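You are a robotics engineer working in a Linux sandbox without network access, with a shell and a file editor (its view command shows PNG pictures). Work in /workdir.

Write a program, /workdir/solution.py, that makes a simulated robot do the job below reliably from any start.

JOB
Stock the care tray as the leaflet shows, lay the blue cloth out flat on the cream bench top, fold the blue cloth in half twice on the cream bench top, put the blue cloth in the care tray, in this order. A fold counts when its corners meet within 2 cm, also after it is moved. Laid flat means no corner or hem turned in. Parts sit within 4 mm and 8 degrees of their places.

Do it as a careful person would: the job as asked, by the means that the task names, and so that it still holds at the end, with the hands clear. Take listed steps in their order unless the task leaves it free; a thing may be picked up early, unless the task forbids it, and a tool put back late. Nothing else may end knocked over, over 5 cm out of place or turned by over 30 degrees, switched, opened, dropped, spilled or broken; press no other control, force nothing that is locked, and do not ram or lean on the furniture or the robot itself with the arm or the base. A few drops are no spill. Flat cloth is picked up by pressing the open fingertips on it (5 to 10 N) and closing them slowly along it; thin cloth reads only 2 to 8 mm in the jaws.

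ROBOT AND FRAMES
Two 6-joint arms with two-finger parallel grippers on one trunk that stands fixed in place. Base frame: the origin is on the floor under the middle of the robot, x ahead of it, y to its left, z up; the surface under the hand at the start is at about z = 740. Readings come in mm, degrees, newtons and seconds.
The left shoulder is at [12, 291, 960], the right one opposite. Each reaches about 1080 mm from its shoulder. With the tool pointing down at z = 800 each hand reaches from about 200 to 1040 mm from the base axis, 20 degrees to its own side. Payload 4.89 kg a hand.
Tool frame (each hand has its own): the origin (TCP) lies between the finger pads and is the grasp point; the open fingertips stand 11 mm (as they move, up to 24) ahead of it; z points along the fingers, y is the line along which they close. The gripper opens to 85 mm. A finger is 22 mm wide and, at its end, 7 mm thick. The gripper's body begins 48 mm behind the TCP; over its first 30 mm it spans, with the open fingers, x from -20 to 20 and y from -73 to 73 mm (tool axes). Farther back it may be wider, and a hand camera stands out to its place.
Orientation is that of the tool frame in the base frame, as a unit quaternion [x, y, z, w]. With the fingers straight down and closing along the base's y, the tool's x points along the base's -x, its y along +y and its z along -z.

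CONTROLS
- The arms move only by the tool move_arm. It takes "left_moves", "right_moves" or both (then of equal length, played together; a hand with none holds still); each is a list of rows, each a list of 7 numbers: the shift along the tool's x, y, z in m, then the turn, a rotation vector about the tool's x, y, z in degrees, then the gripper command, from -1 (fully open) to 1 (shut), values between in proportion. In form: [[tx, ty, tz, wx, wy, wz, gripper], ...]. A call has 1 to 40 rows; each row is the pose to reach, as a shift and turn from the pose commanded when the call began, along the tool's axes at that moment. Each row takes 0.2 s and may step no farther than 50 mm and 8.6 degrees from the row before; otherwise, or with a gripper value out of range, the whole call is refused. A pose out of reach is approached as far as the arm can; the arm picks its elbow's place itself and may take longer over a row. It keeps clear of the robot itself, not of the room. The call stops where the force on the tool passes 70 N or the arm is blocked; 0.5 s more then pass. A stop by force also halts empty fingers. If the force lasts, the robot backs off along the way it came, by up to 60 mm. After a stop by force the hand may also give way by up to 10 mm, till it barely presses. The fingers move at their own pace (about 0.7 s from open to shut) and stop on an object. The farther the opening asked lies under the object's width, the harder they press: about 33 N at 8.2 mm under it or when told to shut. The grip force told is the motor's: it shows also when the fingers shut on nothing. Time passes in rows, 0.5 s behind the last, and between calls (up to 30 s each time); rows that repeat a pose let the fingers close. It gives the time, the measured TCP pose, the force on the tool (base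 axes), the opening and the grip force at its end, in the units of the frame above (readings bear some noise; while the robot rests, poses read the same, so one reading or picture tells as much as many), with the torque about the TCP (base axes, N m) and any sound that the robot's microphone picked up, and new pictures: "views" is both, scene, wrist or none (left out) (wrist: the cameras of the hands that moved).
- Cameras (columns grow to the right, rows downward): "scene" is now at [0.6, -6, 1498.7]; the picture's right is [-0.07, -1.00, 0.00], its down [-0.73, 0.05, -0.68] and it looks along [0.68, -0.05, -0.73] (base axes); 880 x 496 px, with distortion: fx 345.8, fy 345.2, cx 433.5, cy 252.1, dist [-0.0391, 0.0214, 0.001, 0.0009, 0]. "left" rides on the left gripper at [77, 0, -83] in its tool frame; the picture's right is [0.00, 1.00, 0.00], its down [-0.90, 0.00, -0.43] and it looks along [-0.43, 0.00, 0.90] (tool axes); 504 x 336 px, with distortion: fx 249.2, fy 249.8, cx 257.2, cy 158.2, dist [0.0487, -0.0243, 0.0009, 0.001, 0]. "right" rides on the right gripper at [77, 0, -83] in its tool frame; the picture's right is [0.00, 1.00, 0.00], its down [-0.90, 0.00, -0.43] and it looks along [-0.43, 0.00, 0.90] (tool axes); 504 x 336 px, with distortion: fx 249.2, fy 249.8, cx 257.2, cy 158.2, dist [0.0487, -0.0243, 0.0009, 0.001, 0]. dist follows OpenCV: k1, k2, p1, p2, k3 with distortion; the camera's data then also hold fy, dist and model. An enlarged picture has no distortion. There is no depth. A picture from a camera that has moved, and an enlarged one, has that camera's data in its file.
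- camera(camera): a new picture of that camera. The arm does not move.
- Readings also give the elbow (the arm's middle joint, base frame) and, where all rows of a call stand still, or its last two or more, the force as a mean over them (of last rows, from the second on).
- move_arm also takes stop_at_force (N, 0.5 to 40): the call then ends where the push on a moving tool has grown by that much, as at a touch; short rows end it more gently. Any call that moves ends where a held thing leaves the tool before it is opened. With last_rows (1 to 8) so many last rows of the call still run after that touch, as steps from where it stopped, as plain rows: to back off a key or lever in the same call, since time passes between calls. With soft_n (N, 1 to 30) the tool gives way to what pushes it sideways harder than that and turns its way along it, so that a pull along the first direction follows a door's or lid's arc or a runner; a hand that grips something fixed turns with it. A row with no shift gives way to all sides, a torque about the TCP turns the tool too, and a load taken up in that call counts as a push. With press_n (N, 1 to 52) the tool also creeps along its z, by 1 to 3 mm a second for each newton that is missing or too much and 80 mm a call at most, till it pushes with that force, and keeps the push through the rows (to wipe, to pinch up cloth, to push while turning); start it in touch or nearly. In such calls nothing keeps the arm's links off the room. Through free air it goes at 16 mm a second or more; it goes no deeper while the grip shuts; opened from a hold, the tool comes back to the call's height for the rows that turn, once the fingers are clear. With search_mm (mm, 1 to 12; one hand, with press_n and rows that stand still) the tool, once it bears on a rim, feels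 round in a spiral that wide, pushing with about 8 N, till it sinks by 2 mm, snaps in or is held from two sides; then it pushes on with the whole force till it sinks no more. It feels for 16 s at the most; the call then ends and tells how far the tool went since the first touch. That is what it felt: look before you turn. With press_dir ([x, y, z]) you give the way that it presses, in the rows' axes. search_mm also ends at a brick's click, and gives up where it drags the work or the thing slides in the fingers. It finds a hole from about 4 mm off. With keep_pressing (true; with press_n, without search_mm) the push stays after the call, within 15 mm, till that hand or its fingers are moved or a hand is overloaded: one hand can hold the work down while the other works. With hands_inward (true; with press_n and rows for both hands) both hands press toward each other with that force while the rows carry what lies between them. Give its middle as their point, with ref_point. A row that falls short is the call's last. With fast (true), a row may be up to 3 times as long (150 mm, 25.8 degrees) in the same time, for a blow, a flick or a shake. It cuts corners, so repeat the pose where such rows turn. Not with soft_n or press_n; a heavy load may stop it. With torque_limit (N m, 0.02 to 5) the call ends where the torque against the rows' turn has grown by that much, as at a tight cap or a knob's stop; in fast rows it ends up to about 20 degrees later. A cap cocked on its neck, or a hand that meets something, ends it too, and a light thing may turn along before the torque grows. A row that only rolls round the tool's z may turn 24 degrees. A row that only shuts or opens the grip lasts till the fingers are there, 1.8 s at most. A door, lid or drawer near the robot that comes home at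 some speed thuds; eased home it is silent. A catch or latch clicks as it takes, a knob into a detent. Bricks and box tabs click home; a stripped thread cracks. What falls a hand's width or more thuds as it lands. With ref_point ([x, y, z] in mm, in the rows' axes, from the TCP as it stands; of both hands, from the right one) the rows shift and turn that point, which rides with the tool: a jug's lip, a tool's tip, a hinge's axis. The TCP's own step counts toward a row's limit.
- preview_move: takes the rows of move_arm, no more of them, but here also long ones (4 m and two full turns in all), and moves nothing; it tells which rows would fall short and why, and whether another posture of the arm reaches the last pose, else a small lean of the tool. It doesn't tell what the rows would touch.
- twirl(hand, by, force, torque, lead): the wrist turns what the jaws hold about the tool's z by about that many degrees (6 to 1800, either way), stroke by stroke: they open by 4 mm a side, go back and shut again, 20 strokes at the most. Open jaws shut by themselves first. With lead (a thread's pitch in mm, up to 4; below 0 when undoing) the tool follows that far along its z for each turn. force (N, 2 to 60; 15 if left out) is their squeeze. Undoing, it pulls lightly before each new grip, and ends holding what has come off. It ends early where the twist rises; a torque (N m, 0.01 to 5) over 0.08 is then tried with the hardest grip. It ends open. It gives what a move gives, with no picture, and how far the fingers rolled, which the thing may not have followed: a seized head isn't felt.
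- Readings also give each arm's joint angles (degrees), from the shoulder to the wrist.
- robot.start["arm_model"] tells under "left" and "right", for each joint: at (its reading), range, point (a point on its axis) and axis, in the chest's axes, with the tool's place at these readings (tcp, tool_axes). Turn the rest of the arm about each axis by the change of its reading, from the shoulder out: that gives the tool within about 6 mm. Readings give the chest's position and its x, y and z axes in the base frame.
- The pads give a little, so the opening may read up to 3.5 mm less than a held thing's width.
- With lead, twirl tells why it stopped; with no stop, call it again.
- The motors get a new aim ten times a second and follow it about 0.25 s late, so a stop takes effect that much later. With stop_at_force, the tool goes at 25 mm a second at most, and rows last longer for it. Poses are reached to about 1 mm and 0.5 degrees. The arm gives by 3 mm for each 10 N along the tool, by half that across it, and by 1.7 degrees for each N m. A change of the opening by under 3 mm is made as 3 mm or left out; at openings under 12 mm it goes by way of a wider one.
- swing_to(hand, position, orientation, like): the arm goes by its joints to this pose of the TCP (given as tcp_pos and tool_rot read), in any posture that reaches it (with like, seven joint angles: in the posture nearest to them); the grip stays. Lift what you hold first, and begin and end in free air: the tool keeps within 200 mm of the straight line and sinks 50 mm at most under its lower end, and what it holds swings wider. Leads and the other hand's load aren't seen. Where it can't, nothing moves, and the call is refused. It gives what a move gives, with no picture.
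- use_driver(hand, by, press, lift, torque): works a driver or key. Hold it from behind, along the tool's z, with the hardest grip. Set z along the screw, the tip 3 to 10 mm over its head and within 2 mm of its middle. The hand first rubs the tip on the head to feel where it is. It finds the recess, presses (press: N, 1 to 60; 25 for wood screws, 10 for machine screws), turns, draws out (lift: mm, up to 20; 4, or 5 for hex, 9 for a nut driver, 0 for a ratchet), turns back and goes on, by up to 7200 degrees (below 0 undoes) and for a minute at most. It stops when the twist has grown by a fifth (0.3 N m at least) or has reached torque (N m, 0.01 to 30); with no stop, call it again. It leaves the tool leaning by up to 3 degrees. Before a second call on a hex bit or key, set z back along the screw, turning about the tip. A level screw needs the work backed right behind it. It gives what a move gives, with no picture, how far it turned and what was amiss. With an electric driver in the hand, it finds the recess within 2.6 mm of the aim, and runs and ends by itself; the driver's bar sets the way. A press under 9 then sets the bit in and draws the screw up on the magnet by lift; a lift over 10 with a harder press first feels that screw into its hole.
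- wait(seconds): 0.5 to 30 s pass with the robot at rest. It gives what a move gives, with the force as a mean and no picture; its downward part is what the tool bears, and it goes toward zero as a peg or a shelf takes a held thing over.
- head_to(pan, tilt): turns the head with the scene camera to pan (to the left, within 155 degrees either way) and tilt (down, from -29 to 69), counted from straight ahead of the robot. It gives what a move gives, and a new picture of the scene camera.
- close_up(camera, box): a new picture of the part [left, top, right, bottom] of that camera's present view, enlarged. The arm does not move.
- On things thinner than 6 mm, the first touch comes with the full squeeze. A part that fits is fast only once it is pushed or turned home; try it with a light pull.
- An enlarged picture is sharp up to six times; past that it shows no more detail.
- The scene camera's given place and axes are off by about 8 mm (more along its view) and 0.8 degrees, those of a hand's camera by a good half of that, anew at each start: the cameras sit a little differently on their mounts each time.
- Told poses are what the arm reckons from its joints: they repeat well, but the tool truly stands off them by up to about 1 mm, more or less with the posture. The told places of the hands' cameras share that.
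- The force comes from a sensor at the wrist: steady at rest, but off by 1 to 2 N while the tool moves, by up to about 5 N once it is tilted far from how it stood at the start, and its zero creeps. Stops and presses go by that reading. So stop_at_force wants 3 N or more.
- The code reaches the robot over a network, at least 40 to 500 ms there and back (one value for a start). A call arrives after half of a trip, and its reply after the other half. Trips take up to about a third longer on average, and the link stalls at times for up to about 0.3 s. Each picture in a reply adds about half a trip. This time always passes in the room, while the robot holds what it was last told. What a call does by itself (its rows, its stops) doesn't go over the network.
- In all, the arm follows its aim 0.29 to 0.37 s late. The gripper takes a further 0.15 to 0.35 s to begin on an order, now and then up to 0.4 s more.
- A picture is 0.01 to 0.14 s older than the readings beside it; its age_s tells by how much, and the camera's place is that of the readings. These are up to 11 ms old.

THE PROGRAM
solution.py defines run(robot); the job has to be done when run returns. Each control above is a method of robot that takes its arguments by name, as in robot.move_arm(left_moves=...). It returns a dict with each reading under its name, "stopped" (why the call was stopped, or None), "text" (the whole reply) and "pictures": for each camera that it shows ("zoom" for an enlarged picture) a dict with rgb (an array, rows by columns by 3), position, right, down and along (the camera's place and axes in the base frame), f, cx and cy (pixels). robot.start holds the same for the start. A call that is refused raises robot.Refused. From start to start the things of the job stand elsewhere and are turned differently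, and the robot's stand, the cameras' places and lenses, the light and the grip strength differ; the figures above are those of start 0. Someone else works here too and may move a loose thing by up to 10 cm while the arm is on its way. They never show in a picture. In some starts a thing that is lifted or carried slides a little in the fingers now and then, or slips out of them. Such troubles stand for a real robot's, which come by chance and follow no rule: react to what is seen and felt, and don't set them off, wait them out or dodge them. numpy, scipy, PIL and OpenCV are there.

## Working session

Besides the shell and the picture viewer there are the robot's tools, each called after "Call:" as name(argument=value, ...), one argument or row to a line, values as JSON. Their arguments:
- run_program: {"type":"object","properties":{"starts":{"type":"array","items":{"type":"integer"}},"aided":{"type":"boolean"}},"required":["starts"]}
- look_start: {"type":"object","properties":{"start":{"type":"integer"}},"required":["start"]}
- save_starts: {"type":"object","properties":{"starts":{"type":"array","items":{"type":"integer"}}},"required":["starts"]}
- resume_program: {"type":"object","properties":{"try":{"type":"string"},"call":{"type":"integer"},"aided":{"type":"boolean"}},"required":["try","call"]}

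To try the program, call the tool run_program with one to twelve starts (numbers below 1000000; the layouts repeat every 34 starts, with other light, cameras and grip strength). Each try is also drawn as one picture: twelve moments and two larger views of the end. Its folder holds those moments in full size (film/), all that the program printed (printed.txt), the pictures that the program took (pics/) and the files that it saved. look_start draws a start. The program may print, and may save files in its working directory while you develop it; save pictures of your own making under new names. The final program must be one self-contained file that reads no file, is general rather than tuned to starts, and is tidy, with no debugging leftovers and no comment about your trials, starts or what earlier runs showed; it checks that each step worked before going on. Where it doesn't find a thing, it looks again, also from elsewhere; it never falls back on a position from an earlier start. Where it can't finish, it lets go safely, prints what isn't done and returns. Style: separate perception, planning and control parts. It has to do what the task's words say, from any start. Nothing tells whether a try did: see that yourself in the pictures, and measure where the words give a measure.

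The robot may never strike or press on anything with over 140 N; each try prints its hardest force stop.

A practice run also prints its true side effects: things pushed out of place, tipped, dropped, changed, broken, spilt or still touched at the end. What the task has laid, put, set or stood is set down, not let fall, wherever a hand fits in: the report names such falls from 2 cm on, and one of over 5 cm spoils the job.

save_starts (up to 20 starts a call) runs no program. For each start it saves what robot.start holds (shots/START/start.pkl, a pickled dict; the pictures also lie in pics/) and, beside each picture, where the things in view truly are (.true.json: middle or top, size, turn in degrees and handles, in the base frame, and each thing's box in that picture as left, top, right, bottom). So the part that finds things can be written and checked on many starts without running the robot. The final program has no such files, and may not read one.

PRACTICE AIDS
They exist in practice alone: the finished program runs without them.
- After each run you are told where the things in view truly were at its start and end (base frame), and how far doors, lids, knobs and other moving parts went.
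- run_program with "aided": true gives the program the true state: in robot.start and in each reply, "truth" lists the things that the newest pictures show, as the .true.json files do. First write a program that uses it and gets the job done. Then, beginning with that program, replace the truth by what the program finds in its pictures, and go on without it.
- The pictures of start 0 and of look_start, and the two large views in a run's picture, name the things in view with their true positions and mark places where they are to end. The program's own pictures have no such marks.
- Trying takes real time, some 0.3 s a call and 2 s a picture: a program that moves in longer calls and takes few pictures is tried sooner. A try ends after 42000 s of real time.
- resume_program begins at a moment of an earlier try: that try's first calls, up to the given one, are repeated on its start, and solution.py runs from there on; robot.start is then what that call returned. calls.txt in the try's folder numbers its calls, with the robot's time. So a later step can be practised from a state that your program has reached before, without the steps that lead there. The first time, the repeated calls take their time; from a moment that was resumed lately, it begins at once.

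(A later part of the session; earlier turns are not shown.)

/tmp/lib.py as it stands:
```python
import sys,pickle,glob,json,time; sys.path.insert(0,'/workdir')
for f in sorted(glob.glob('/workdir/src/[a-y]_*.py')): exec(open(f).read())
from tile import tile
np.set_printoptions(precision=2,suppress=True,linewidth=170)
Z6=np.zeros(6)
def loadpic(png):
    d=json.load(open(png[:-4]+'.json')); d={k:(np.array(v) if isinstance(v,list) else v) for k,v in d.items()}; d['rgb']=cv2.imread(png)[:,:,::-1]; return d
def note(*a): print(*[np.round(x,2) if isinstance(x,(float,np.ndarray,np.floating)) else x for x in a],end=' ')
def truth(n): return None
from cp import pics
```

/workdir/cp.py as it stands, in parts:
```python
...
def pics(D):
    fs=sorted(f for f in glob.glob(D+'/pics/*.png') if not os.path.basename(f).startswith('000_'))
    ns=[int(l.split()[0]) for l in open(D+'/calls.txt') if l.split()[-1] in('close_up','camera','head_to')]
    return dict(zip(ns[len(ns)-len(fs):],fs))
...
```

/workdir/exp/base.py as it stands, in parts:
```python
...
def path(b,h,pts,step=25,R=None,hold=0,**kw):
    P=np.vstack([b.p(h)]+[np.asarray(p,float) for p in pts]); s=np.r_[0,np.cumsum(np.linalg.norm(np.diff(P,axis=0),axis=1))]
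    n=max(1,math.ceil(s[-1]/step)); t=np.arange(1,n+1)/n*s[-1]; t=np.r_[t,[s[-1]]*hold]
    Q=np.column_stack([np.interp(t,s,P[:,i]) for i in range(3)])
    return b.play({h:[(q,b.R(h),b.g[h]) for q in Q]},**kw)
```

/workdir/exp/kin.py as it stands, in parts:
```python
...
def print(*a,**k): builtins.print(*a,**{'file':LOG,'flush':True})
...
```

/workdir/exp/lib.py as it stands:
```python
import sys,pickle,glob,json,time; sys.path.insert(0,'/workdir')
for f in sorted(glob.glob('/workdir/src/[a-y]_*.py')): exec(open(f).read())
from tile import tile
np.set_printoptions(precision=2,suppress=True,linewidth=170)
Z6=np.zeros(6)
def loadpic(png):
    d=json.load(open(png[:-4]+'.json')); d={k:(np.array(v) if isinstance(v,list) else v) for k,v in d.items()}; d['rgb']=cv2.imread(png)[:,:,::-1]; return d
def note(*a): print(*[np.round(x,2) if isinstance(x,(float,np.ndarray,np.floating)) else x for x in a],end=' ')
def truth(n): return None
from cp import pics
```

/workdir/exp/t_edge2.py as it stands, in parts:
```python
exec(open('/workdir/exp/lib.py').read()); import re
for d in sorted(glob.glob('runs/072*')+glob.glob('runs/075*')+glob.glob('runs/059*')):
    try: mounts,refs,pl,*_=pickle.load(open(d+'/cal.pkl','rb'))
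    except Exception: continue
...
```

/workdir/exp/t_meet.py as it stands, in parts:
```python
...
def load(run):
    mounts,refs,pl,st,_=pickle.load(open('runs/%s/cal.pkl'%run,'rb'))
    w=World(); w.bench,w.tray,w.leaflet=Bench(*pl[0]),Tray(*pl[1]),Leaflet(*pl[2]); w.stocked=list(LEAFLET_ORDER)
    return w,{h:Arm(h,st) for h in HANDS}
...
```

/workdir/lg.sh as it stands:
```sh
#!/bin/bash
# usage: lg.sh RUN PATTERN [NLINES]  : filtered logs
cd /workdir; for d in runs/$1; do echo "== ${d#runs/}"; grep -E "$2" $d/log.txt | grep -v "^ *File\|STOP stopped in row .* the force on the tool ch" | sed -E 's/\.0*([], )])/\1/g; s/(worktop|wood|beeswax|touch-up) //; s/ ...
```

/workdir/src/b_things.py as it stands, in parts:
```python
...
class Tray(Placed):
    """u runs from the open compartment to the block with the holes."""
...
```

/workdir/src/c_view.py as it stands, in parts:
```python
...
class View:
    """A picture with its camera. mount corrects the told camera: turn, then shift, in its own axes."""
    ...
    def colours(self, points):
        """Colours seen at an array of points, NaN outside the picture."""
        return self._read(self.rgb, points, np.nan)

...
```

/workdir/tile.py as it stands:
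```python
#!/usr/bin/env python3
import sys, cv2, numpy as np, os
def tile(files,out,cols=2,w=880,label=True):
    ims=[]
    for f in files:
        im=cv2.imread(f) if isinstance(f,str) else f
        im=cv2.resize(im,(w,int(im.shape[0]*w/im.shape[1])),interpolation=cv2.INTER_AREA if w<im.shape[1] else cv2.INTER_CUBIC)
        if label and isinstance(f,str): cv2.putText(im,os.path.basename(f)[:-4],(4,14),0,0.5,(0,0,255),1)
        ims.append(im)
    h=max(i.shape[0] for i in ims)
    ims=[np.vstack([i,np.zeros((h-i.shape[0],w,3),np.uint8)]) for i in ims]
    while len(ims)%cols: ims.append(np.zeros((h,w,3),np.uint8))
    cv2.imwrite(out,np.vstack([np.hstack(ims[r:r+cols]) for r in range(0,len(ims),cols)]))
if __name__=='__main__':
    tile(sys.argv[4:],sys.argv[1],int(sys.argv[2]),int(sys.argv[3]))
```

```bash
cd /workdir && cat src/m_control.py; cat cp.py p.py; W=170 ./lg.sh '076_start61' '.' 200 | head -60
```

```text
# ======================================================================================
# Control
# ======================================================================================

class Control:
    """The robot's arms, grippers and cameras."""

    def __init__(self, robot, world):
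        self.robot, self.world, self.state = robot, world, dict(robot.start)
        self.arms = {hand: Arm(hand, robot.start) for hand in HANDS}
        self.asked = {hand: min(self.opening(hand), FULL_OPENING) for hand in HANDS}
        self.loads = dict.fromkeys(HANDS)
        self.mounts = {camera: np.zeros(6) for camera in ("scene", *HANDS)}

    def call(self, control, **arguments):
        reply = getattr(self.robot, control)(**arguments)
        self.state.update(reply)
        return reply

    def pose(self, hand):
        return Pose(np.array(self.state[hand + "_tcp_pos"], float),
                    Rotation.from_quat(self.state[hand + "_tool_rot"]).as_matrix())

    def opening(self, hand):
        return float(self.state[hand + "_opening"])

    def force(self, hand):
        return np.array(self.state[hand + "_ft_force"], float)

    def carried(self, hand):
        load, pose = self.loads[hand], self.pose(hand)
        return Item(load.kind, pose.p + pose.R @ load.foot, pose.R @ load.axis)

    def spheres(self, hand):
        return self.arms[hand].spheres(self.pose(hand), self.opening(hand))

    def _rows(self, hand, poses, openings):
        """Rows count from the commanded pose, which lies off the measured one by what the arm gives."""
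        now, force = self.pose(hand), self.force(hand)
        give = (now.R.T @ force) * (0.15, 0.15, 0.3) if norm(force) > 3 else np.zeros(3)
        return [[*((now.R.T @ (pose.p - now.p) + give) / 1000).tolist(), *rotation_vector(now.R.T @ pose.R).tolist(),
                 1 - 2 * min(max(float(opening), 0.0), FULL_OPENING) / FULL_OPENING]
                for pose, opening in zip(poses, openings)]

    def play(self, paths, openings=None, **options):
        """Plays equally long lists of poses, by hand. Returns why the move stopped early, or None."""
        count = len(next(iter(paths.values())))
        openings = {hand: np.broadcast_to((openings or self.asked).get(hand, self.asked[hand]), count)
                    for hand in paths}
        for first in range(0, count, 40):
            part = slice(first, first + 40)
            reply = self.call("move_arm", **options, **{hand + "_moves": self._rows(hand, path[part], openings[hand][part])
                                                        for hand, path in paths.items()})
            self.asked.update({hand: float(openings[hand][part][-1]) for hand in paths})
            if reply["stopped"]:
                return reply["stopped"]
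            if not options and any(norm(self.pose(hand).p - path[part][-1].p) > 12 for hand, path in paths.items()):
                return "fell short"
        return None

    def move(self, stations, pace=45.0, openings=None, **options):
        """Moves the hands in step along straight lines through their stations."""
        paths = {hand: [self.pose(hand)] for hand in stations}
        for goals in zip(*stations.values()):
            count = max(self.arms[hand].steps_between(paths[hand][-1], goal, pace) for hand, goal in zip(stations, goals))
            for hand, goal in zip(stations, goals):
                paths[hand] += self.arms[hand].between(paths[hand][-1], goal, count)
        return self.play({hand: path[1:] for hand, path in paths.items()}, openings, **options)

    def lift(self, hands, height, pace=30.0):
        """Straight up, or as far as the arms reach."""
        goals = {}
        for hand in hands:
            now = self.pose(hand)
            poses = [Pose(now.p + UP * height * share, now.R) for share in (1.0, 0.75, 0.5, 0.25)]
            goals[hand] = [next((pose for pose in poses if self.arms[hand].slack(pose) > 2), now)]
        return self.move(goals, pace)

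    def grip(self, hands, opening, **options):
        return self.play({hand: [self.pose(hand)] for hand in hands}, dict.fromkeys(hands, opening), **options)

    def route(self, hand, goal, opening=None, pace=45.0):
        width = max(self.opening(hand), opening or 0.0)
        return plan_route(self.arms[hand], self.world, self.pose(hand), goal, width, self.spheres(OTHER[hand]),
                          self.loads[hand], pace)

    def travel(self, hand, goal, opening=None, pace=45.0):
        """Takes a hand to a pose in free air by a clear way. Returns why it did not get there, or None."""
        poses = self.route(hand, goal, opening, pace)
        if poses is None:
            return "no clear way"
        return self.play({hand: poses}, None if opening is None else {hand: opening})

    def rest(self, hands=HANDS):
        for hand in sorted(hands, key=lambda hand: -self.pose(hand).p[2]):
            goal, now = self.arms[hand].rest(), self.pose(hand)
            if norm(now.p - goal.p) > 10:
                self.travel(hand, goal)

    def _view(self, picture, camera):
        return View(picture, camera, self.mounts[camera]).hide(np.vstack([self.spheres(hand) for hand in HANDS]))

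    def turn_head(self, target):
        sight = np.asarray(target, float) - self.robot.start["pictures"]["scene"]["position"]
        reply = self.call("head_to", pan=bearing(sight), tilt=math.degrees(math.atan2(-sight[2], apart(sight, (0, 0)))))
        return self._view(reply["pictures"]["scene"], "scene")

    def look(self, camera):
        return self._view(self.call("camera", camera=camera)["pictures"][camera], camera)

    def enlarge(self, view, points, margin=0.0):
        """An enlarged picture of the part of the camera's present view that holds the points."""
        points = np.atleast_2d(points)
        pixels = view.project(points)
        pad = margin * view.focal[0] / max(((points - view.eye) @ view.axes[:, 2]).min(), 30.0)
        low = np.clip(pixels.min(0) - pad, 0, view.size - 24)
        high = np.clip(pixels.max(0) + pad, low + 24, view.size)
        reply = self.call("close_up", camera=view.camera, box=[int(value) for value in (*low, *high)])
        return self._view(reply["pictures"]["zoom"], view.camera)

    def look_closely(self, camera, points, margin):
        return self.enlarge(self.look(camera), points, margin)
#!/usr/bin/env python3
# usage: cp.py RUNDIR COLS WIDTH call call ...  -> v/a.png with the pictures of these calls
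import sys,glob,os
sys.path.insert(0,'/workdir'); from tile import tile
def pics(D):
    fs=sorted(f for f in glob.glob(D+'/pics/*.png') if not os.path.basename(f).startswith('000_'))
    ns=[int(l.split()[0]) for l in open(D+'/calls.txt') if l.split()[-1] in('close_up','camera','head_to')]
    return dict(zip(ns[len(ns)-len(fs):],fs))
if __name__=='__main__':
    out=[]
    for a in sys.argv[4:]:
        D='/workdir/runs/'+sys.argv[1]
        if ':' in a: s,a=a.split(':'); D=D.split('_start')[0]+'_start'+s
        m=pics(D); out.append(m[max(k for k in m if k<=int(a))])
    tile(out,'/workdir/v/a.png',int(sys.argv[2]),int(sys.argv[3]))
import sys; sys.path.insert(0,'/workdir')
from cp import pics; from tile import tile
out=[]
for a in sys.argv[3:]:
    import glob
    r,c=a.split(':'); m=pics(glob.glob('/workdir/runs/'+r+'*')[0])
    for c in c.split(','): out.append(m[max(k for k in m if k<=int(c))])
tile(out,'/workdir/v/a.png',int(sys.argv[1]),int(sys.argv[2]))
== 076_start61
8 #4 leaflet 0.80
66 #47 leaflet 0.80
74 #52 measure oil bottle 0.88 ([865,-64.7,740] [-0,0,1]) [-0,1.4,-0]
78 #55 measure oil bottle 0.63 ([865.3,-66.3,740.1] [-0,0,1]) [0.3,-0.3,0.1]
82 #58 measure oil bottle 0.76 ([865.1,-65.5,740.1] [0,-0,1]) [0.1,0.4,0.1]
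82 #58 label 61 60.0
85 #61 measure oil bottle 0.76 ([864.7,-65.2,740.1] [0,0,1]) [-0.2,0.9,0.1]
95 #65 grip 38.8 20.5
102 #75 tray 0.34 [-0.1,-0.3,0] 94.4 ([-0.3,0.4,-20] 94)
109 #78 down [-0.1,0.1,0.1] [0.1,0.4,0.4]
117 #85 measure soap bottle 0.89 ([703.1,-323.8,740.1] [0,0,1]) [0.1,0.3,0.1]
117 #85 label 267 266.0
122 #88 measure soap bottle 0.84 ([702.7,-324.1,740.1] [0,-0,1]) [-0.3,-0.2,0.1]
132 #92 grip 30.8 19.9
139 #102 tray 0.38 [0.1,0.3,0] 94.3 ([-0.3,0.6,-20] 94)
147 #105 down [-0.1,0.1,0.1] [1.1,-0.4,0.3]
154 #112 measure jar 0.85 ([880.8,-274.2,740.1] [0,0,1]) [-0.2,-0.2,0.1]
154 #112 label 110 111.0
159 #115 measure jar 0.82 ([880.1,-273.9,740.2] [0,0,1]) [-0.9,0.1,0.2]
167 #119 grip 47.2 20.4
175 #129 tray 0.24 [-0.2,-0,0] 94.4 ([-0.4,0.6,-20] 94)
182 #132 down [0.3,-0.8,0] [0.9,-0.1,1.5]
189 #139 measure stick 0.94 ([840.2,-146.2,740] [-0,0,1]) [0.2,0.8,-0]
189 #139 label None 283.0
192 #142 measure stick 0.96 ([840.1,-146.2,740] [0,0,1]) [0.1,0.8,0]
200 #146 grip 20.8 20.4
206 #156 tray 0.46 [0.2,0.3,0] 94.3 ([-0.3,0.9,-20] 94)
214 #159 down [-0.3,0.6,-0.2] [0.3,-0.1,1.5]
220 #166 measure pen 0.91 ([825.5,17.6,740] [0,0,1]) [-0.5,0.7,0]
220 #166 label None 144.0
223 #169 measure pen 0.85 ([825.3,17.8,740.1] [0,0,1]) [-0.6,0.8,0.1]
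231 #173 grip 14 15.1
236 #183 tray 0.32 [-0.3,-0.1,0] 94.5 ([-0.3,0.9,-20] 94)
244 #186 down [-0,-0.2,-0.2] [0.9,-0.2,0.4]
247 #190 STOCKED
257 #195 TRUE 0.17 [[778,469,741],[751,388,741],[838,284,745],[754,409,750]]
257 #195 edge 0 [528,362.5,740] 0.00
257 #195 site [757.7,360.9,740] -37.5
257 #195 TRAIL [788.1,475.3,742] 63.5 0.85 (left)
275 #199 pinched ((left 2.80 20.8 0))
298 #207 TRUE 0.44 [[590,157,741],[665,327,741],[688,499,741],[661,378,742]]
298 #207 edge 60 [529.5,329.4,740] 0.01
298 #207 SPREAD (([591.2,143.5] 65.6 0.85) ([782.3,369.8] 111.3 0.42)) 296.2 True
315 #212 pinched ((left 3.50 21.1 0) (right 2 21 0))
323 #216    tension 2 280.1 0.63 2 2.00
340 #223 TRUE 0.68 [[785,167,740],[651,383,741],[898,532,741],[840,426,741]]
340 #223 edge 0 [529.5,358.6,740] 0.01
340 #223 SPREAD (([896.6,527.6] 95.4 0.95) ([654,383.4] 107.6 0.75)) 282.2 True
346 #224    NOWAY right [401.6,-521.1,1058.9] [665.5,376.3,813.8]
365 #230 pinched ((left 2.50 1.70 0) (right 2 20.7 32))
371 #232    tension 0 250.1 1.87 2 2.00
391 #242 TRUE 0.93 [[758,152,741],[562,333,744],[725,564,757],[935,377,741]]
391 #242 FACT 0.94 0.93 sides [268,280,277,285] skew -42.2 blunt [7,2,5,-3]
391 #242 edge 0 [529.5,354.8,740] 0.01
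391 #242 SMOOTH -37.4 (3 0) 21.7
401 #246 agrees 0 134
420 #255 TRUE 0.97 [[789,156,741],[575,330,742],[732,571,749],[965,391,741]]
420 #255 FACT 1 0.97 sides [275,288,289,285] skew -25.2 blunt [7,1,5,-1]
420 #255 edge 0 [529.5,362.3,740] 0.01
```

```bash
cd /workdir && ls runs/076_start61/pics | head -8; ls runs/076_start61/pics | wc -l;  cat runs/076_start61/printed.txt | head -30; W=170 ./lg.sh '076_start61' 'STOP|SOUND|SHORT|NOWAY|TRAY|SHIFT|CLASP|GAP|SMOOTH|SPREAD|TRAIL' 200 ; head -5 runs/076_start61/calls.txt
```

```text
000_left.json
000_left.png
000_right.json
000_right.png
000_scene.json
000_scene.png
003_scene.json
003_scene.png
428
Done: the tray is stocked, and the cloth lies folded in it.
== 076_start61
257 #195 TRAIL [788.1,475.3,742] 63.5 0.85 (left)
298 #207 SPREAD (([591.2,143.5] 65.6 0.85) ([782.3,369.8] 111.3 0.42)) 296.2 True
340 #223 SPREAD (([896.6,527.6] 95.4 0.95) ([654,383.4] 107.6 0.75)) 282.2 True
346 #224    NOWAY right [401.6,-521.1,1058.9] [665.5,376.3,813.8]
391 #242 SMOOTH -37.4 (3 0) 21.7
420 #255 SMOOTH -129.2 (1 0) 26.3
450 #271 SMOOTH -216.9 (2 1) 19.0
502 #293 SHIFT ((0 0 [2.1,-0.2,0.8]) (0 0 [0.1,2.8,0.8]))
512 #298 GAP shifted ((290 [-289,18,4]) (289 [289,-14,0])) sil [292,286,292,290] [287,285,293,286] 2.41 1.00
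528 #304 SHIFT ((0 0 [1.6,0,0.9]) (0 0 [2.4,0.2,0.8]))
538 #312 CLASP 50.3 [[-19,321],[-7,34],[271,29],[270,313]] true [[272,26,1],[-9,33,-14],[-22,324,-4],[273,316,1]]
583 #331 GAP fold ((9 [9,1,1]) (21 [-9,5,18])) sil [289,139,302,147] [289,143,302,138] 9.23 0.51
606 #337 SHIFT ((0 0 [3,1,1.4]) (10 10 [0.1,2.9,0.6]))
614 #342 GAP shifted ((19 [4,9,16]) (9 [-0,-9,1])) sil [146,299,143,288] [143,304,139,288] 5.99 0.51
631 #348 SHIFT ((0 0 [2.8,0.1,1.3]) (0 0 [2.1,1.3,1.3]))
644 #356 CLASP 26 [[-8,147],[-19,11],[266,29],[265,172]] true [[-11,5,-21],[-22,9,-2],[268,25,1],[266,35,1]]
696 #376 SHIFT ((0 0 [0.8,-1.4,1.5]) (0 0 [-0.5,0.7,1.3]))
708 #384 GAP shifted ((10 [2,-10,0]) (15 [2,7,13])) sil [146,298,145,292] [142,303,137,291] 4.74 0.52
723 #390 SHIFT ((0 0 [1.7,0.3,1.3]) (10 10 [1.5,2.8,0.7]))
732 #395 GAP shifted ((14 [2,6,13]) (9 [-0,-9,1])) sil [148,299,144,292] [142,304,139,292] 5.78 0.52
755 #404 SHIFT ((0 0 [2.3,-0.2,1.3]) (0 0 [2.6,0.2,1.4]))
769 #415 CLASP 19.9 [[-17,161],[-14,27],[277,21],[286,162]] true [[-12,23,-11],[-17,27,5],[277,16,2],[277,26,1]]
814 #434 GAP fold 16 [2,3,1,0] [[-3,9,0],[-4,3,1],[-7,0,12]] sil [149,148,149,145] [148,150,148,141] 6 0.26
835 #440 SHIFT ((0 0 [1.8,1.2,1.7]) (12 0 [4.6,2.2,2.2]))
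844 #445 GAP shifted 13 [2,3,1,0] [[9,2,0],[2,4,1],[-1,7,7]] sil [148,147,145,155] [146,147,143,151] 2.43 0.27
866 #454 SHIFT ((0 0 [2.3,0.6,2.2]) (0 0 [1.8,1.1,2.2]))
876 #462 CLASP 25.2 [[-14,184],[-19,46],[132,39],[131,186]] true [[-22,47,3],[-18,44,-4],[-19,40,-6],[-11,42,-3]]
934 #485 GAP stow 13 [2,3,1,0] [[-0,3,0],[4,5,2],[1,10,9]] sil [145,147,146,149] [143,143,144,146] 1.90 0.26
1 2.0 s move_arm
2 5.0 s move_arm
3 6.4 s head_to
4 8.0 s head_to
5 8.9 s camera
```

View /workdir/runs/076_start61/film.png

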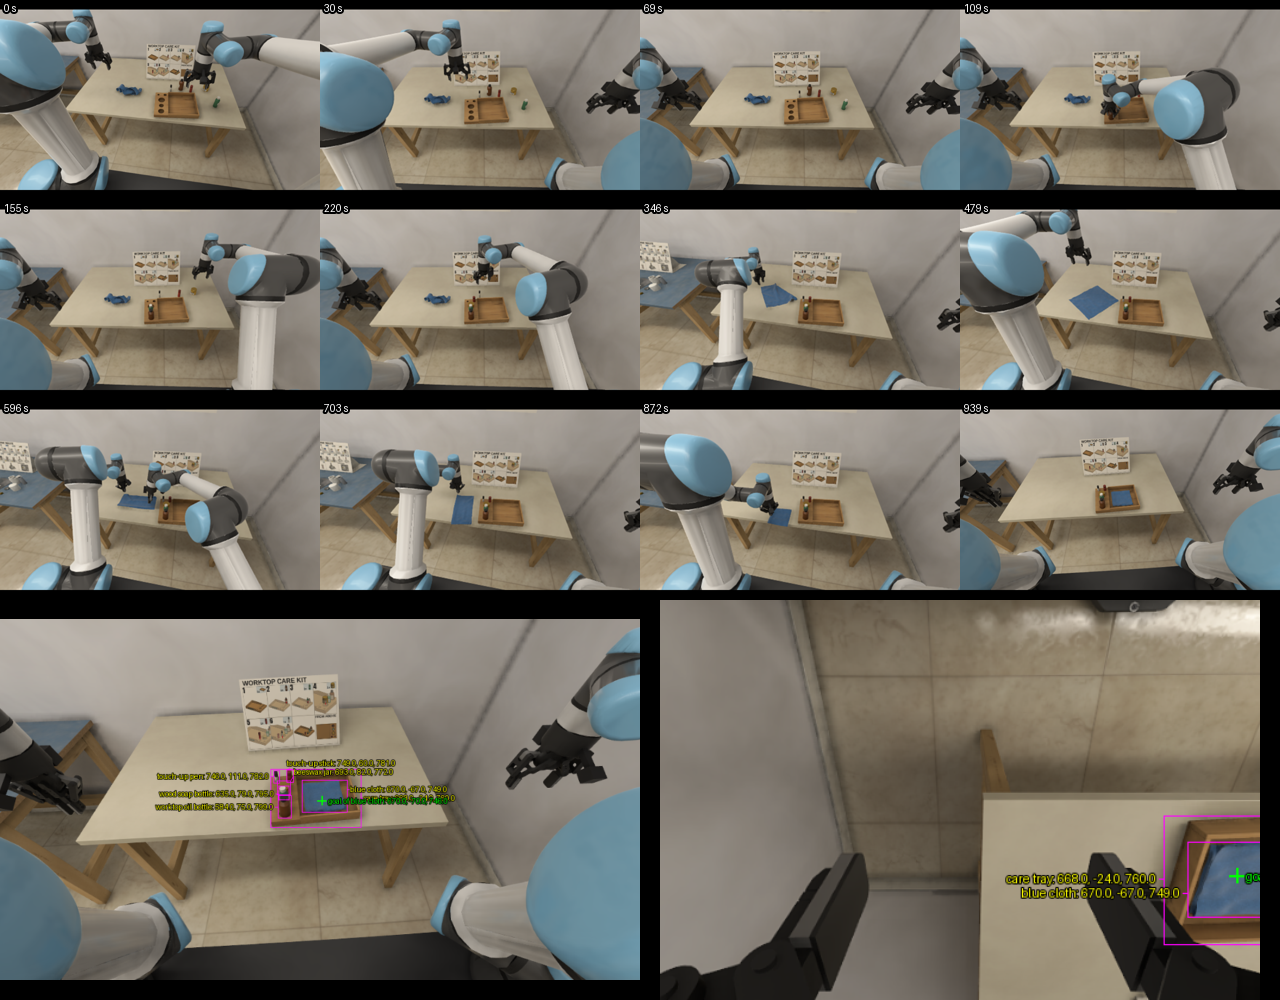

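```bash
cd /workdir && cat src/j_fold_plans.py; cat src/g_arms.py
```

```text
# The cloth is folded from the bench's front edge, where a hem that overhangs can be clasped by its two faces.
OVERHANG, EDGE_GAP, CLASP_INSET, PARTING = 16.0, 1.2, 14.0, 16.0
CLOSING = np.linspace(65.0, 0.0, 14)
# The way down into the tray: how far before the end and how high the fingertips are, and the share of their last tilt.
# It is longer than the folded cloth, so that all layers are drawn taut.
DESCENT = ((136, 134, 0), (114, 112, 0.2), (76, 84, 0.7), (41, 50, 1), (16, 12, 1), (0, 9, 1))
# The way of the opened fingers that brush a hem out of their grip: toward its edge, and up.
LEAVING = ((PARTING / 2, 0), (14, 6), (27, 9), (27, 60))

# How a hand clasps a hem: by how much its fingers point aside, on which side its camera is,
# and by how much its fingers point down.
Clasp = namedtuple("Clasp", "skew camera tilt")
# A frame that the fingertips pass, with its u toward the cloth; and how much of its first tilt and of its last one
# the hand has there, counted from upright.
Pass = namedtuple("Pass", "frame first last")
# The poses of the open hand on its way under the hem, of the hand while it shuts, of the hand with the cloth, and of
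# the hand that has let go; or all these by hand.
Clasping = namedtuple("Clasping", "cost coming closing going leaving")


def clasp_pose(frame, clasp, opening=0.0):
    """The fingertips on the frame's v, with their lowest edge at its height."""
    along, side = heading(frame.yaw + clasp.skew), clasp.camera * heading(frame.yaw + clasp.skew + 90)
    turn, aside = rotation(frame.axes[1] * clasp.tilt), math.sin(math.radians(clasp.skew))
    tip = frame.point(0, 10 * aside, (opening / 2 + 7) * abs(turn[2, 2]))
    return Pose(tip - turn @ (fingertip_lead(opening) * along + 11 * abs(aside) * frame.axes[0]),
                turn @ np.column_stack([side, cross(along, side), along]))


def under_hem(frame, clasp, opening, shift=(0, 0, 0)):
    """The open hand with its lower finger where it is in the clasp, or shifted from there in the frame's axes."""
    shut, upward = clasp_pose(frame, clasp), rotation(frame.axes[1] * clasp.tilt) @ UP
    return Pose(shut.p + shut.R[:, 2] * (fingertip_lead(0) - fingertip_lead(opening)) + upward * opening / 2 + shift @ frame.axes,
                shut.R)


def scooping(frame, clasp):
    """The open hand comes down before the hem, reaches under it, and raises it along its arc on the lower finger."""
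    shifts = ((-28, 0, 20), (-24, 0, -20), (0, 0, -31), (0, 0, -20), (-7, 0, -7), (-7, 0, 1), (0, 0, 0))
    return ([clasp_pose(Placed(frame.point(70, 0, 150), frame.yaw), clasp._replace(tilt=85))]
            + [under_hem(frame, clasp, CLOSING[0], shift) for shift in shifts])


def clasp_ways(arm, world, passes, last_tilts, leaving):
    """The ways for one hand to clasp the hem at the first pass and take it through the others."""
    ways = []
    for skew, camera in itertools.product(range(-50, 51, 10), (1, -1)):
        for tilt in (26, 33, 40, 46, 52):
            clasp = Clasp(skew, camera, tilt)
            coming, shut = scooping(passes[0].frame, clasp), clasp_pose(passes[0].frame, clasp)
            if (all(arm.slack(pose) > 3 for pose in coming + [shut]) and min(map(arm.own_gap, coming[2:4] + [shut])) > 4
                    and not world.shuns(coming[0]) and not world.shuns(shut)):
                break
        else:
            continue
        for rank, last in enumerate(last_tilts):
            going = [clasp_pose(each.frame, clasp._replace(tilt=90 + each.first * (tilt - 90) + each.last * (last - 90)))
                     for each in passes]
            gone = [clasp_pose(frame, clasp._replace(tilt=last), PARTING) for frame in leaving]
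            if (all(arm.slack(pose) > 8 for pose in gone + going[1:])
                    and all(world.clearance(arm.spheres(pose, PARTING)) > 4 for pose in gone + going[:0:-1])):
                closing = [under_hem(passes[0].frame, clasp, opening) for opening in CLOSING]
                ways.append(Clasping(0.03 * (tilt - 26) ** 2 + 0.04 * skew ** 2 + 5 * rank, coming, closing, going, gone))
                break
    return ways


def plan_clasping(arms, world, passes, last_tilts, way):
    """The best way for both hands to clasp a hem and take it through their passes, or None.

    way: 1 if the opened fingers are to brush the hem down along the last pass's u, -1 if against it."""
    ways = []
    for hand in HANDS:
        end = passes[hand][-1].frame
        leaving = [Placed(end.point(way * u, 0, height), end.yaw) for u, height in LEAVING]
        ways.append(clasp_ways(arms[hand], world, passes[hand], last_tilts, leaving))
    for pair in sorted(itertools.product(*ways), key=lambda pair: pair[0].cost + pair[1].cost):
        costs, coming, closing, going, gone = (dict(zip(HANDS, each)) for each in zip(*pair))
        spheres = [arms[hand].spheres(coming[hand][-1], CLOSING[0]) for hand in HANDS]
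        if (gap_between(*spheres) > 12 and min(map(world.clearance, spheres)) > 3
                and clear_way(arms, world, {hand: coming[hand] + going[hand] + gone[hand] for hand in HANDS})):
            return Clasping(sum(costs.values()), coming, closing, going, gone)
    return None


def clasp_places(bench, corners):
    """By hand: the frame of its clasp, and the near and the far corner of its side.

    corners: anticlockwise from the near left one."""
    return {hand: (Placed(bench.point(-EDGE_GAP, bench.local(near)[1] - side * CLASP_INSET, -2), bench.yaw), near, far)
            for hand, side, near, far in (("left", 1, corners[0], corners[3]), ("right", -1, corners[1], corners[2]))}


def plan_fold(arms, world, corners):
    """The best way to lay the near corners on the far ones, or None."""
    passes, yaw = {}, bearing(corners[3] - corners[2]) - 90
    for hand, (start, near, far) in clasp_places(world.bench, corners).items():
        depth, inset, _ = -start.local(near)
        way, turn = Placed(far, yaw).point(-depth - 3, inset, 9) - start.centre, wrap(yaw - start.yaw)
        passes[hand] = [Pass(Placed(start.centre + share * way + UP * height * norm(way), start.yaw + share * turn), first, last)
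                        for share, height, first, last in ((0, 0, 1, 0), (0, 0.025, 1, 0), (0.12, 0.18, 0.6, 0), (0.3, 0.35, 0.2, 0), (0.5, 0.42, 0, 0.5),
                                                           (0.75, 0.26, 0, 1), (0.94, 0.06, 0, 1), (1, 0, 0, 1))]
    return plan_clasping(arms, world, passes, (105, 90, 78), 1)


def plan_stowing(arms, world, corners):
    """The best way to lift the folded cloth by its near side and lay it into the compartment, or None."""
    places, tray = clasp_places(world.bench, corners), world.tray
    start = Placed(np.mean([frame.centre for frame, _, _ in places.values()], 0), world.bench.yaw)
    turns = sorted((wrap(tray.yaw + quarter - start.yaw) for quarter in (0, 90, 180, 270)), key=abs)[:3]
    for turn, aside in itertools.product(turns, (0, 9, -9, 18, -18)):
        end = Placed(Placed(tray.compartment(), start.yaw + turn).point(-46, aside), start.yaw + turn)
        first, last = start.point(95, 0, 2), end.point(136, 0, -Tray.FLOOR)
        crossed = world.distance(np.linspace(first, last, 12) + UP * 120).min() < 70
        over = [(Placed(first + share * (last - first) + UP * (275 if crossed else 200), start.yaw + share * turn), 0, 0)
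                for share in np.linspace(0, 1, 2 + int(abs(turn) // 15))]
        frames = ([(Placed(start.point(u, 0, height), start.yaw), share, 0) for u, height, share in ((0, 0, 1), (0, 7, 1), (25, 50, 0.6), (75, 115, 0.1))]
                  + over + [(Placed(end.point(u, 0, height), end.yaw), 0, share)
                            for u, height, share in DESCENT])
        passes = {hand: [Pass(Placed(frame.point(*start.local(places[hand][0].centre)), frame.yaw), *tilts) for frame, *tilts in frames]
                  for hand in HANDS}
        plan = plan_clasping(arms, world, passes, (78, 90, 100), -1)
        if plan:
            return plan._replace(cost=plan.cost + abs(aside) + 0.3 * abs(turn))
    return None


def lane_corners(bench, across, width, length):
    return np.array([bench.point(u - OVERHANG, across + side * width / 2) for u, side in ((0, 1), (0, -1), (length, -1), (length, 1))])


def plan_lanes(arms, world, near, width, length, planner):
    """Places along the front edge where a cloth of this size can overhang for the planner's move, the best first."""
    bench, lanes = world.bench, []
    present, tray = bench.local(near)[1], bench.local(world.tray.centre)[1]
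    for across in tray + np.sign(present - tray) * np.arange(0, 700, 12):
        corners = lane_corners(bench, across, width, length)
        margin = things_margin(world, np.linspace(corners, np.roll(corners, 1, 0), 8)).min()
        if len(lanes) == 4 or margin > 150 or bench.inset(corners[2:]).min() < 5:
            break
        plan = margin > 14 and planner(arms, world, corners)
        if plan:
            lanes.append((plan.cost + 0.6 * max(40 - margin, 0), across))
    return [across for _, across in sorted(lanes)]


def pin_ways(arm, points, turns):
    """Costs and poses for shut fingertips that go through the points while they turn with the cloth."""
    ways, far = [], int(np.argmax([apart(point, arm.base) for point in points]))
    for aside, pitch in itertools.product((0, 45, -45, 90, -90), (0, 10, 20, 30)):
        yaw = bearing(points[far] - arm.base) + aside - turns[far]
        poses = [air_pose(arm, point, tool_axes(yaw + turn, pitch), 12) for point, turn in zip(points, turns)]
        if all(poses):
            ways.append((max(strain(arm, pose) for pose in poses) + abs(lean_of(poses[-1]) - lean_of(poses[0])), poses))
    return ways


def plan_pinning(arms, world, tracks, turns):
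    """The cost and the stations for two fingertips that follow one of the pairs of tracks, each given with its cost."""
    options = []
    for cost, pair in tracks:
        for order in (pair, pair[::-1]):
            ways = [pin_ways(arms[hand], points, turns) for hand, points in zip(HANDS, order)]
            options += [(cost + left[0] + right[0], {"left": left[1], "right": right[1]}) for left, right in itertools.product(*ways)]
    return cheapest(arms, world, options)


def pin_places(corners):
    axes = Placed(corners[0], bearing(corners[0] - corners[1]) - 90).axes
    return corners + ((39, -20, 0), (39, 20, 0), (-21, 21, 0), (-21, -21, 0)) @ axes


def plan_shift(arms, world, corners, across):
    """A pinning that slides and turns the cloth till its first side lies along the front edge, or None."""
    hem = Placed((corners[0] + corners[1]) / 2, bearing(corners[0] - corners[1]) - 90)
    first, turn = Placed(corners.mean(0), hem.yaw), wrap(world.bench.yaw - hem.yaw)
    way = Placed(world.bench.point(12, across), world.bench.yaw).point(*hem.local(first.centre)) - first.centre
    shares, shape = np.linspace(0, 1, 2 + int(abs(turn) // 10)), first.local(corners)
    away = unit(at(first.centre - world.tray.centre))
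    for detour in (0, 25, 50, 80):
        frames = [Placed(first.centre + share * way + away * detour * math.sin(math.pi * share), first.yaw + share * turn)
                  for share in shares]
        for frame in frames[1:-1]:
            frame.centre += world.bench.axes[0] * max(0, 6 - world.bench.local(frame.centre + shape @ frame.axes)[:, 0].min())
        if all(things_margin(world, frame.centre + shape @ frame.axes).min() > 12 for frame in frames[1:-1]):
            break
    tracks = [[frame.point(*pin) for frame in frames] for pin in first.local(pin_places(corners))]
    pushed = max(way @ first.axes[0], 0)
    return plan_pinning(arms, world, ((2 * abs(turn) + 2 * pushed, tracks[:2]), (20 + 10 * (turn < 0), tracks[1::2]),
                                      (20 + 10 * (turn > 0), tracks[::2])), shares * turn)


def plan_pull(arms, world, corners, overhang=OVERHANG):
    """A pinning that pulls the first side straight out over the front edge, or None."""
    inward, pulls = world.bench.axes[0], world.bench.local(corners[:2])[:, 0] + overhang + 2.5
    pins = pin_places(corners)[:2] + (overhang - OVERHANG) * inward
    return plan_pinning(arms, world, [(0, [[pin, pin - pull * inward] for pin, pull in zip(pins, pulls)])], (0, 0))


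def plan_draw_back(arms, world, corners, length):
    """A pinning that draws the cloth away from the front edge by its far side, or None."""
    tracks = [[pin, pin + length * world.bench.axes[0]] for pin in pin_places(corners)[2:]]
    return plan_pinning(arms, world, [(0, tracks)], (0, 0))


# ======================================================================================
# Planning
# ======================================================================================

CAMERA_ON_TOOL = np.array([77.0, 0.0, -83.0])
FULL_OPENING = 85.0


def fingertip_lead(opening):
    """How far the fingertips stand ahead of the TCP."""
    return 24.0 - 13.0 * (opening / FULL_OPENING) ** 2.3


def hand_spheres(opening):
    """Fingers, gripper body and camera as spheres (x, y, z, radius) in the tool's frame."""
    half, tip = opening / 2, fingertip_lead(opening)
    spheres = [(0, 0, z, 39) for z in (-95, -130, -165)] + [(0, 0, -70, 24), (45, 0, -100, 17), (77, 0, -90, 25)]
    spheres += [(-36, 0, z, 17) for z in (-85, -115)]
    for side in (-1, 1):
        spheres += [(x, side * (half + 4), z, 5) for x in (-6, 6) for z in (tip - 5, tip - 15)]
        spheres += [(0, side * (half + 10), tip - 30, 12), (0, side * (half + 14), tip - 48, 16),
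                    (0, side * (38 + half * 0.38), -62, 20)]
    return np.array(spheres, float)


class Arm:
    """Reach and bulk of one arm, with its elbow up."""
    UPPER, FORE, OFFSET, WRIST, TOOL = 425.0, 392.0, 134.0, 100.0, 242.0
    CLOSEST, ROLL, NOD, SWING = 205.0, 171.0, 169.0, 70.0

    def __init__(self, hand, start):
        self.hand, self.side = hand, 1.0 if hand == "left" else -1.0
        self.base = np.array(start["chest position"], float) + start["arm_model"][hand]["point"][0]

    def facing(self, pose):
        """Bearing of the plane in which the arm bends."""
        reach = pose.p - self.TOOL * pose.R[:, 2] - self.base
        return bearing(reach) + self.side * math.degrees(math.asin(self.OFFSET / max(apart(reach, (0, 0)), 135.0)))

    def _wrist(self, pose):
        outward = heading(self.facing(pose))
        normal = np.array([-outward[1], outward[0], 0.0])
        link = unit(cross(pose.R[:, 2], normal))
        centre = pose.p - self.TOOL * pose.R[:, 2]
        knuckle = centre - self.WRIST * link - self.base
        return outward, -self.side * normal, link, centre, knuckle @ outward, knuckle[2]

    def _bend(self, out, up):
        """How far the upper arm and the forearm rise over the level, in radians."""
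        stretch = min(max(math.hypot(out, up), 40.0), self.UPPER + self.FORE - 1e-6)
        return tuple(math.atan2(up, out) + way * math.acos((near ** 2 + stretch ** 2 - far ** 2) / (2 * near * stretch))
                     for way, near, far in ((1, self.UPPER, self.FORE), (-1, self.FORE, self.UPPER)))

    def slack(self, pose):
        """Room left to the ends of the arm's range, in mm; negative out of reach."""
        outward, inward, link, centre, out, up = self._wrist(pose)
        stretch = math.hypot(out, up)
        roll = math.degrees(math.acos(min(max(-link @ pose.R[:, 0], -1.0), 1.0)))
        nod = math.degrees(math.atan2(link[2], link @ outward) - self._bend(out, up)[1])
        swing = math.degrees(math.asin(min(abs(pose.R[:, 2] @ inward), 1.0)))
        return min(self.UPPER + self.FORE - stretch, stretch - self.CLOSEST, apart(centre, self.base) - 180.0,
                   5.0 * min(self.ROLL - roll, self.NOD - nod, self.SWING - swing))

    def spheres(self, pose, opening):
        outward, inward, link, centre, out, up = self._wrist(pose)
        rise = self._bend(out, up)[0]
        elbow = self.base + self.UPPER * (math.cos(rise) * outward + math.sin(rise) * UP)
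        end = self.base + out * outward + up * UP
        knuckle = centre - self.WRIST * link
        links = ((self.base + 152 * inward, elbow + 152 * inward, 6, 65), (elbow + 160 * inward, elbow, 3, (92, 62, 62)),
                 (elbow, end, 8, 46), (end - 15 * inward, knuckle, 4, 44), (knuckle - 15 * link, centre, 3, 44),
                 (centre - 15 * pose.R[:, 2], centre + 50 * pose.R[:, 2], 2, 44))
        parts = [np.column_stack([first + np.outer(np.arange(count) / (count - 1), last - first), np.full(count, radius)])
                 for first, last, count, radius in links]
        hand = hand_spheres(opening)
        hand[:, :3] = pose.p + hand[:, :3] @ pose.R.T
        return np.vstack(parts + [hand])

    def own_gap(self, pose):
        """From the hand to the upper arm and the forearm, and from the arm to the plate that it stands on."""
        spheres = self.spheres(pose, FULL_OPENING)
        plate = Placed(self.base, 0).box_distance(spheres[9:, :3], (-500, -1100, -900), (109, 1100, -158))
        return min(gap_between(spheres[:15], spheres[26:]) - 3, (plate - spheres[9:, 3]).min())

    def _lean_and_yaw(self, pose):
        axis = cross(-UP, pose.R[:, 2])
        lean = unit(axis) * math.degrees(math.atan2(norm(axis), -pose.R[2, 2]))
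        facing = self.facing(pose)
        return lean, facing + wrap(yaw_of(rotation(-lean) @ pose.R) - facing)

    def steps_between(self, first, last, pace):
        (lean, yaw), (last_lean, last_yaw) = self._lean_and_yaw(first), self._lean_and_yaw(last)
        turn = math.hypot(norm(last_lean - lean), last_yaw - yaw)
        return max(1, math.ceil(norm(last.p - first.p) / pace), math.ceil(turn / 7.5))

    def between(self, first, last, count):
        """count poses up to the last one, rolling the way round that the wrist allows."""
        (lean, yaw), (last_lean, last_yaw) = self._lean_and_yaw(first), self._lean_and_yaw(last)
        return [Pose(first.p + t * (last.p - first.p),
                     rotation(lean + t * (last_lean - lean)) @ tool_axes(yaw + t * (last_yaw - yaw)))
                for t in np.arange(1, count + 1) / count]

    def reaching(self, yaw, place, slack=15.0, most=36):
        """The pose with this yaw that leans outward no more than it has to; place gives the TCP for the axes."""
        upright = tool_axes(yaw)
        outward = bearing(place(upright) - self.base)
        for lean in range(0, most + 1, 3):
            axes = leaned(upright, outward, lean)
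            pose = Pose(place(axes), axes)
            if self.slack(pose) >= slack:
                return pose
        return None

    def viewpoint(self, target, distance, yaw, sight=(-12.0, 0.0), most=36):
        """A pose from which the hand's camera sees the target; sight: angles from the tool's z to its x and y."""
        ray = unit([math.tan(math.radians(sight[0])), math.tan(math.radians(sight[1])), 1.0])
        return self.reaching(yaw, lambda axes: target - axes @ (ray * distance + CAMERA_ON_TOOL), most=most)

    def rest(self):
        """Out of the way, and out of the scene camera's sight of the bench."""
        return Pose(np.array([400.0, self.side * 520.0, 1060.0]), tool_axes(0))


def gap_between(spheres, others):
    distances = np.linalg.norm(spheres[:, None, :3] - others[None, :, :3], axis=2)
    return float((distances - spheres[:, 3:] - others[:, 3]).min())


def item_spheres(item):
    kind = item.kind
    heights = np.linspace(kind.radius, kind.height - kind.radius, 4)
    return np.column_stack([item.foot + heights[:, None] * item.axis, [kind.radius * 1.25] * 4])


def item_distance(item, points):
    along = (points - item.foot) @ item.axis
    radial = np.linalg.norm(points - item.foot - along[..., None] * item.axis, axis=-1)
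    distances = []
    for low, high, radius, _, _ in item.kind.bands:
        out = np.stack([radial - radius, np.maximum(low - along, along - high)], -1)
        distances.append(np.linalg.norm(np.maximum(out, 0), axis=-1) + np.minimum(out.max(-1), 0))
    return np.min(distances, 0)


class World:
    """What is known of the things on the bench.

    heap: points of the cloth while it is to be left alone; shunned: poses from which a hand failed to get at it."""

    def __init__(self):
        self.bench = self.tray = self.leaflet = self.heap = None
        self.items = {}
        self.stocked, self.shunned = [], []

    def empty_holes(self):
        return [kind for kind in LEAFLET_ORDER if kind not in self.stocked]

    def shuns(self, pose):
        return any(norm(pose.p - other.p) < 60 and norm(pose.R - other.R) < 0.1 for other in self.shunned)

    def standing(self):
        seated = [Item(kind, self.tray.hole(kind, Tray.FLOOR), UP) for kind in self.stocked]
        return seated + [item for kind, item in self.items.items() if kind not in self.stocked]

    def distance(self, points, but=None):
        """From the points to the nearest thing, leaving out the item of one kind."""
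        distances = [thing.distance(points) for thing in (self.tray, self.leaflet) if thing]
        distances += [item_distance(item, points) for item in self.standing() if item.kind is not but]
        if self.heap is not None:
            distances.append(np.linalg.norm(points[..., None, :] - self.heap, axis=-1).min(-1) - 35)
        return np.min(distances, 0) if distances else np.full(points.shape[:-1], 1e3)

    def resting_places(self, plan, kind, in_tray=False, gap=-8.0):
        """The places of the plan where an item could be, with this gap to other things."""
        points = plan.points.reshape(-1, 3)
        points = points[self.bench.inset(points) > 0]
        heights = self.tray.support(points)
        points = (points + heights[:, None] * UP)[(heights == 0) | in_tray]
        return points[self.distance(points + UP * kind.radius, kind) > kind.radius + gap]

    def seats_for(self, kind):
        """The bottoms of the empty holes that an item could have dropped into."""
        return np.array([self.tray.hole(hole, Tray.FLOOR) for hole in self.empty_holes() if hole.radius >= kind.radius])

    def roomy_places(self, near, kind):
        """Places on the bench with room all round, the nearest first."""
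        points = self.resting_places(Plan.around(near, 500, BENCH_Z, 50.0), kind)
        points = points[(self.distance(points + UP * 20, kind) > 85) & (self.bench.inset(points) > 70)]
        return sorted(points, key=lambda point: apart(point, near))

    def over_bench(self, points):
        return self.bench.distance(points) if self.bench else points[:, 2] - BENCH_Z

    def clearance(self, spheres, but=None):
        """From the spheres to the nearest thing, and from all but the fingers to the bench."""
        bulky = spheres[spheres[:, 3] > 16]
        return float(min((self.distance(spheres[:, :3], but) - spheres[:, 3]).min(),
                         (self.over_bench(bulky[:, :3]) - bulky[:, 3]).min(initial=1e3)))


def plan_route(arm, world, start, goal, opening, others, load=None, pace=45.0):
    """Poses from start to goal that keep clear of things and of the other arm, as low and direct as may be.

    load: the held item, in the tool's frame."""
    def room(pose):
        """Round the arm, and round its load."""
        spheres, spare = arm.spheres(pose, opening), 1e3
        if load:
            carried = item_spheres(Item(load.kind, pose.p + pose.R @ load.foot, pose.R @ load.axis))
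            spare = (world.distance(carried[:, :3], load.kind) - carried[:, 3]).min()
        return np.array([min(world.clearance(spheres, load and load.kind), gap_between(spheres, others) - 15), spare])

    needed = np.min([(20, 8), room(start) - 2, room(goal) - 2], 0)
    low = max(start.p[2], goal.p[2])
    detours = [[]]
    for pull in (0.0, 0.12, 0.3):
        for z in (low, low + 30, low + 70, low + 130):
            detours.append([Pose(at(pose.p + pull * (arm.base - pose.p), z), pose.R) for pose in (start, goal)])
    detours.append([Pose(start.p + UP * 40, start.R), arm.rest(), Pose(goal.p + UP * 40, goal.R)])
    for detour in detours:
        stations, poses = [start] + detour + [goal], []
        for first, last in zip(stations, stations[1:]):
            if norm(last.p - first.p) > 0.01 or last is goal or not np.allclose(first.R, last.R):
                poses += arm.between(first, last, arm.steps_between(first, last, pace))
        halfway = [Pose((a.p + b.p) / 2, b.R) for a, b in zip([start] + poses, poses)]
        if all(arm.slack(pose) > 1 for pose in poses) and all((room(pose) >= needed).all() for pose in poses + halfway):
            return poses
    return None
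```

```bash
cd /workdir && cat > exp/t_bump.py <<'EOF'
import sys; sys.path.insert(0,'/workdir/exp')
from lib import *
D='/workdir/runs/'+sys.argv[1]
mounts,refs,pl,st,_=pickle.load(open(D+'/cal.pkl','rb'))
tray=Tray(*pl[1]); out=[]
for n,f in pics(D).items():
    if n<int(sys.argv[2]): continue
    cam=f.split('_')[-1][:-4]
    if cam not in('left','right'): continue
    v=View(loadpic(f),cam,mounts[cam])
    u,w=np.mgrid[40:180:0.7,-130:130:0.7]
    P=tray.centre+np.stack([u,w,u*0+30],-1)@tray.axes
    im=v.colours(P)
    if np.isnan(im).mean()>0.3: continue
    im=np.ascontiguousarray(np.nan_to_num(im*1.3).clip(0,255)[:,:,::-1].astype(np.uint8))
    c=lambda a,b:(int((b+130)/.7),int((a-40)/.7))
    cv2.rectangle(im,c(55,-112),c(155,112),(0,255,0),1); cv2.putText(im,str(n),(3,20),0,0.7,(0,0,255),2); out.append(im)
while len(out)%4: out.append(out[0]*0)
cv2.imwrite('/workdir/v/a.png',np.vstack([np.hstack(out[i:i+4]) for i in range(0,len(out),4)])); print(len(out))
EOF
python3 exp/t_bump.py 076_start61 186
```

```text
36
```

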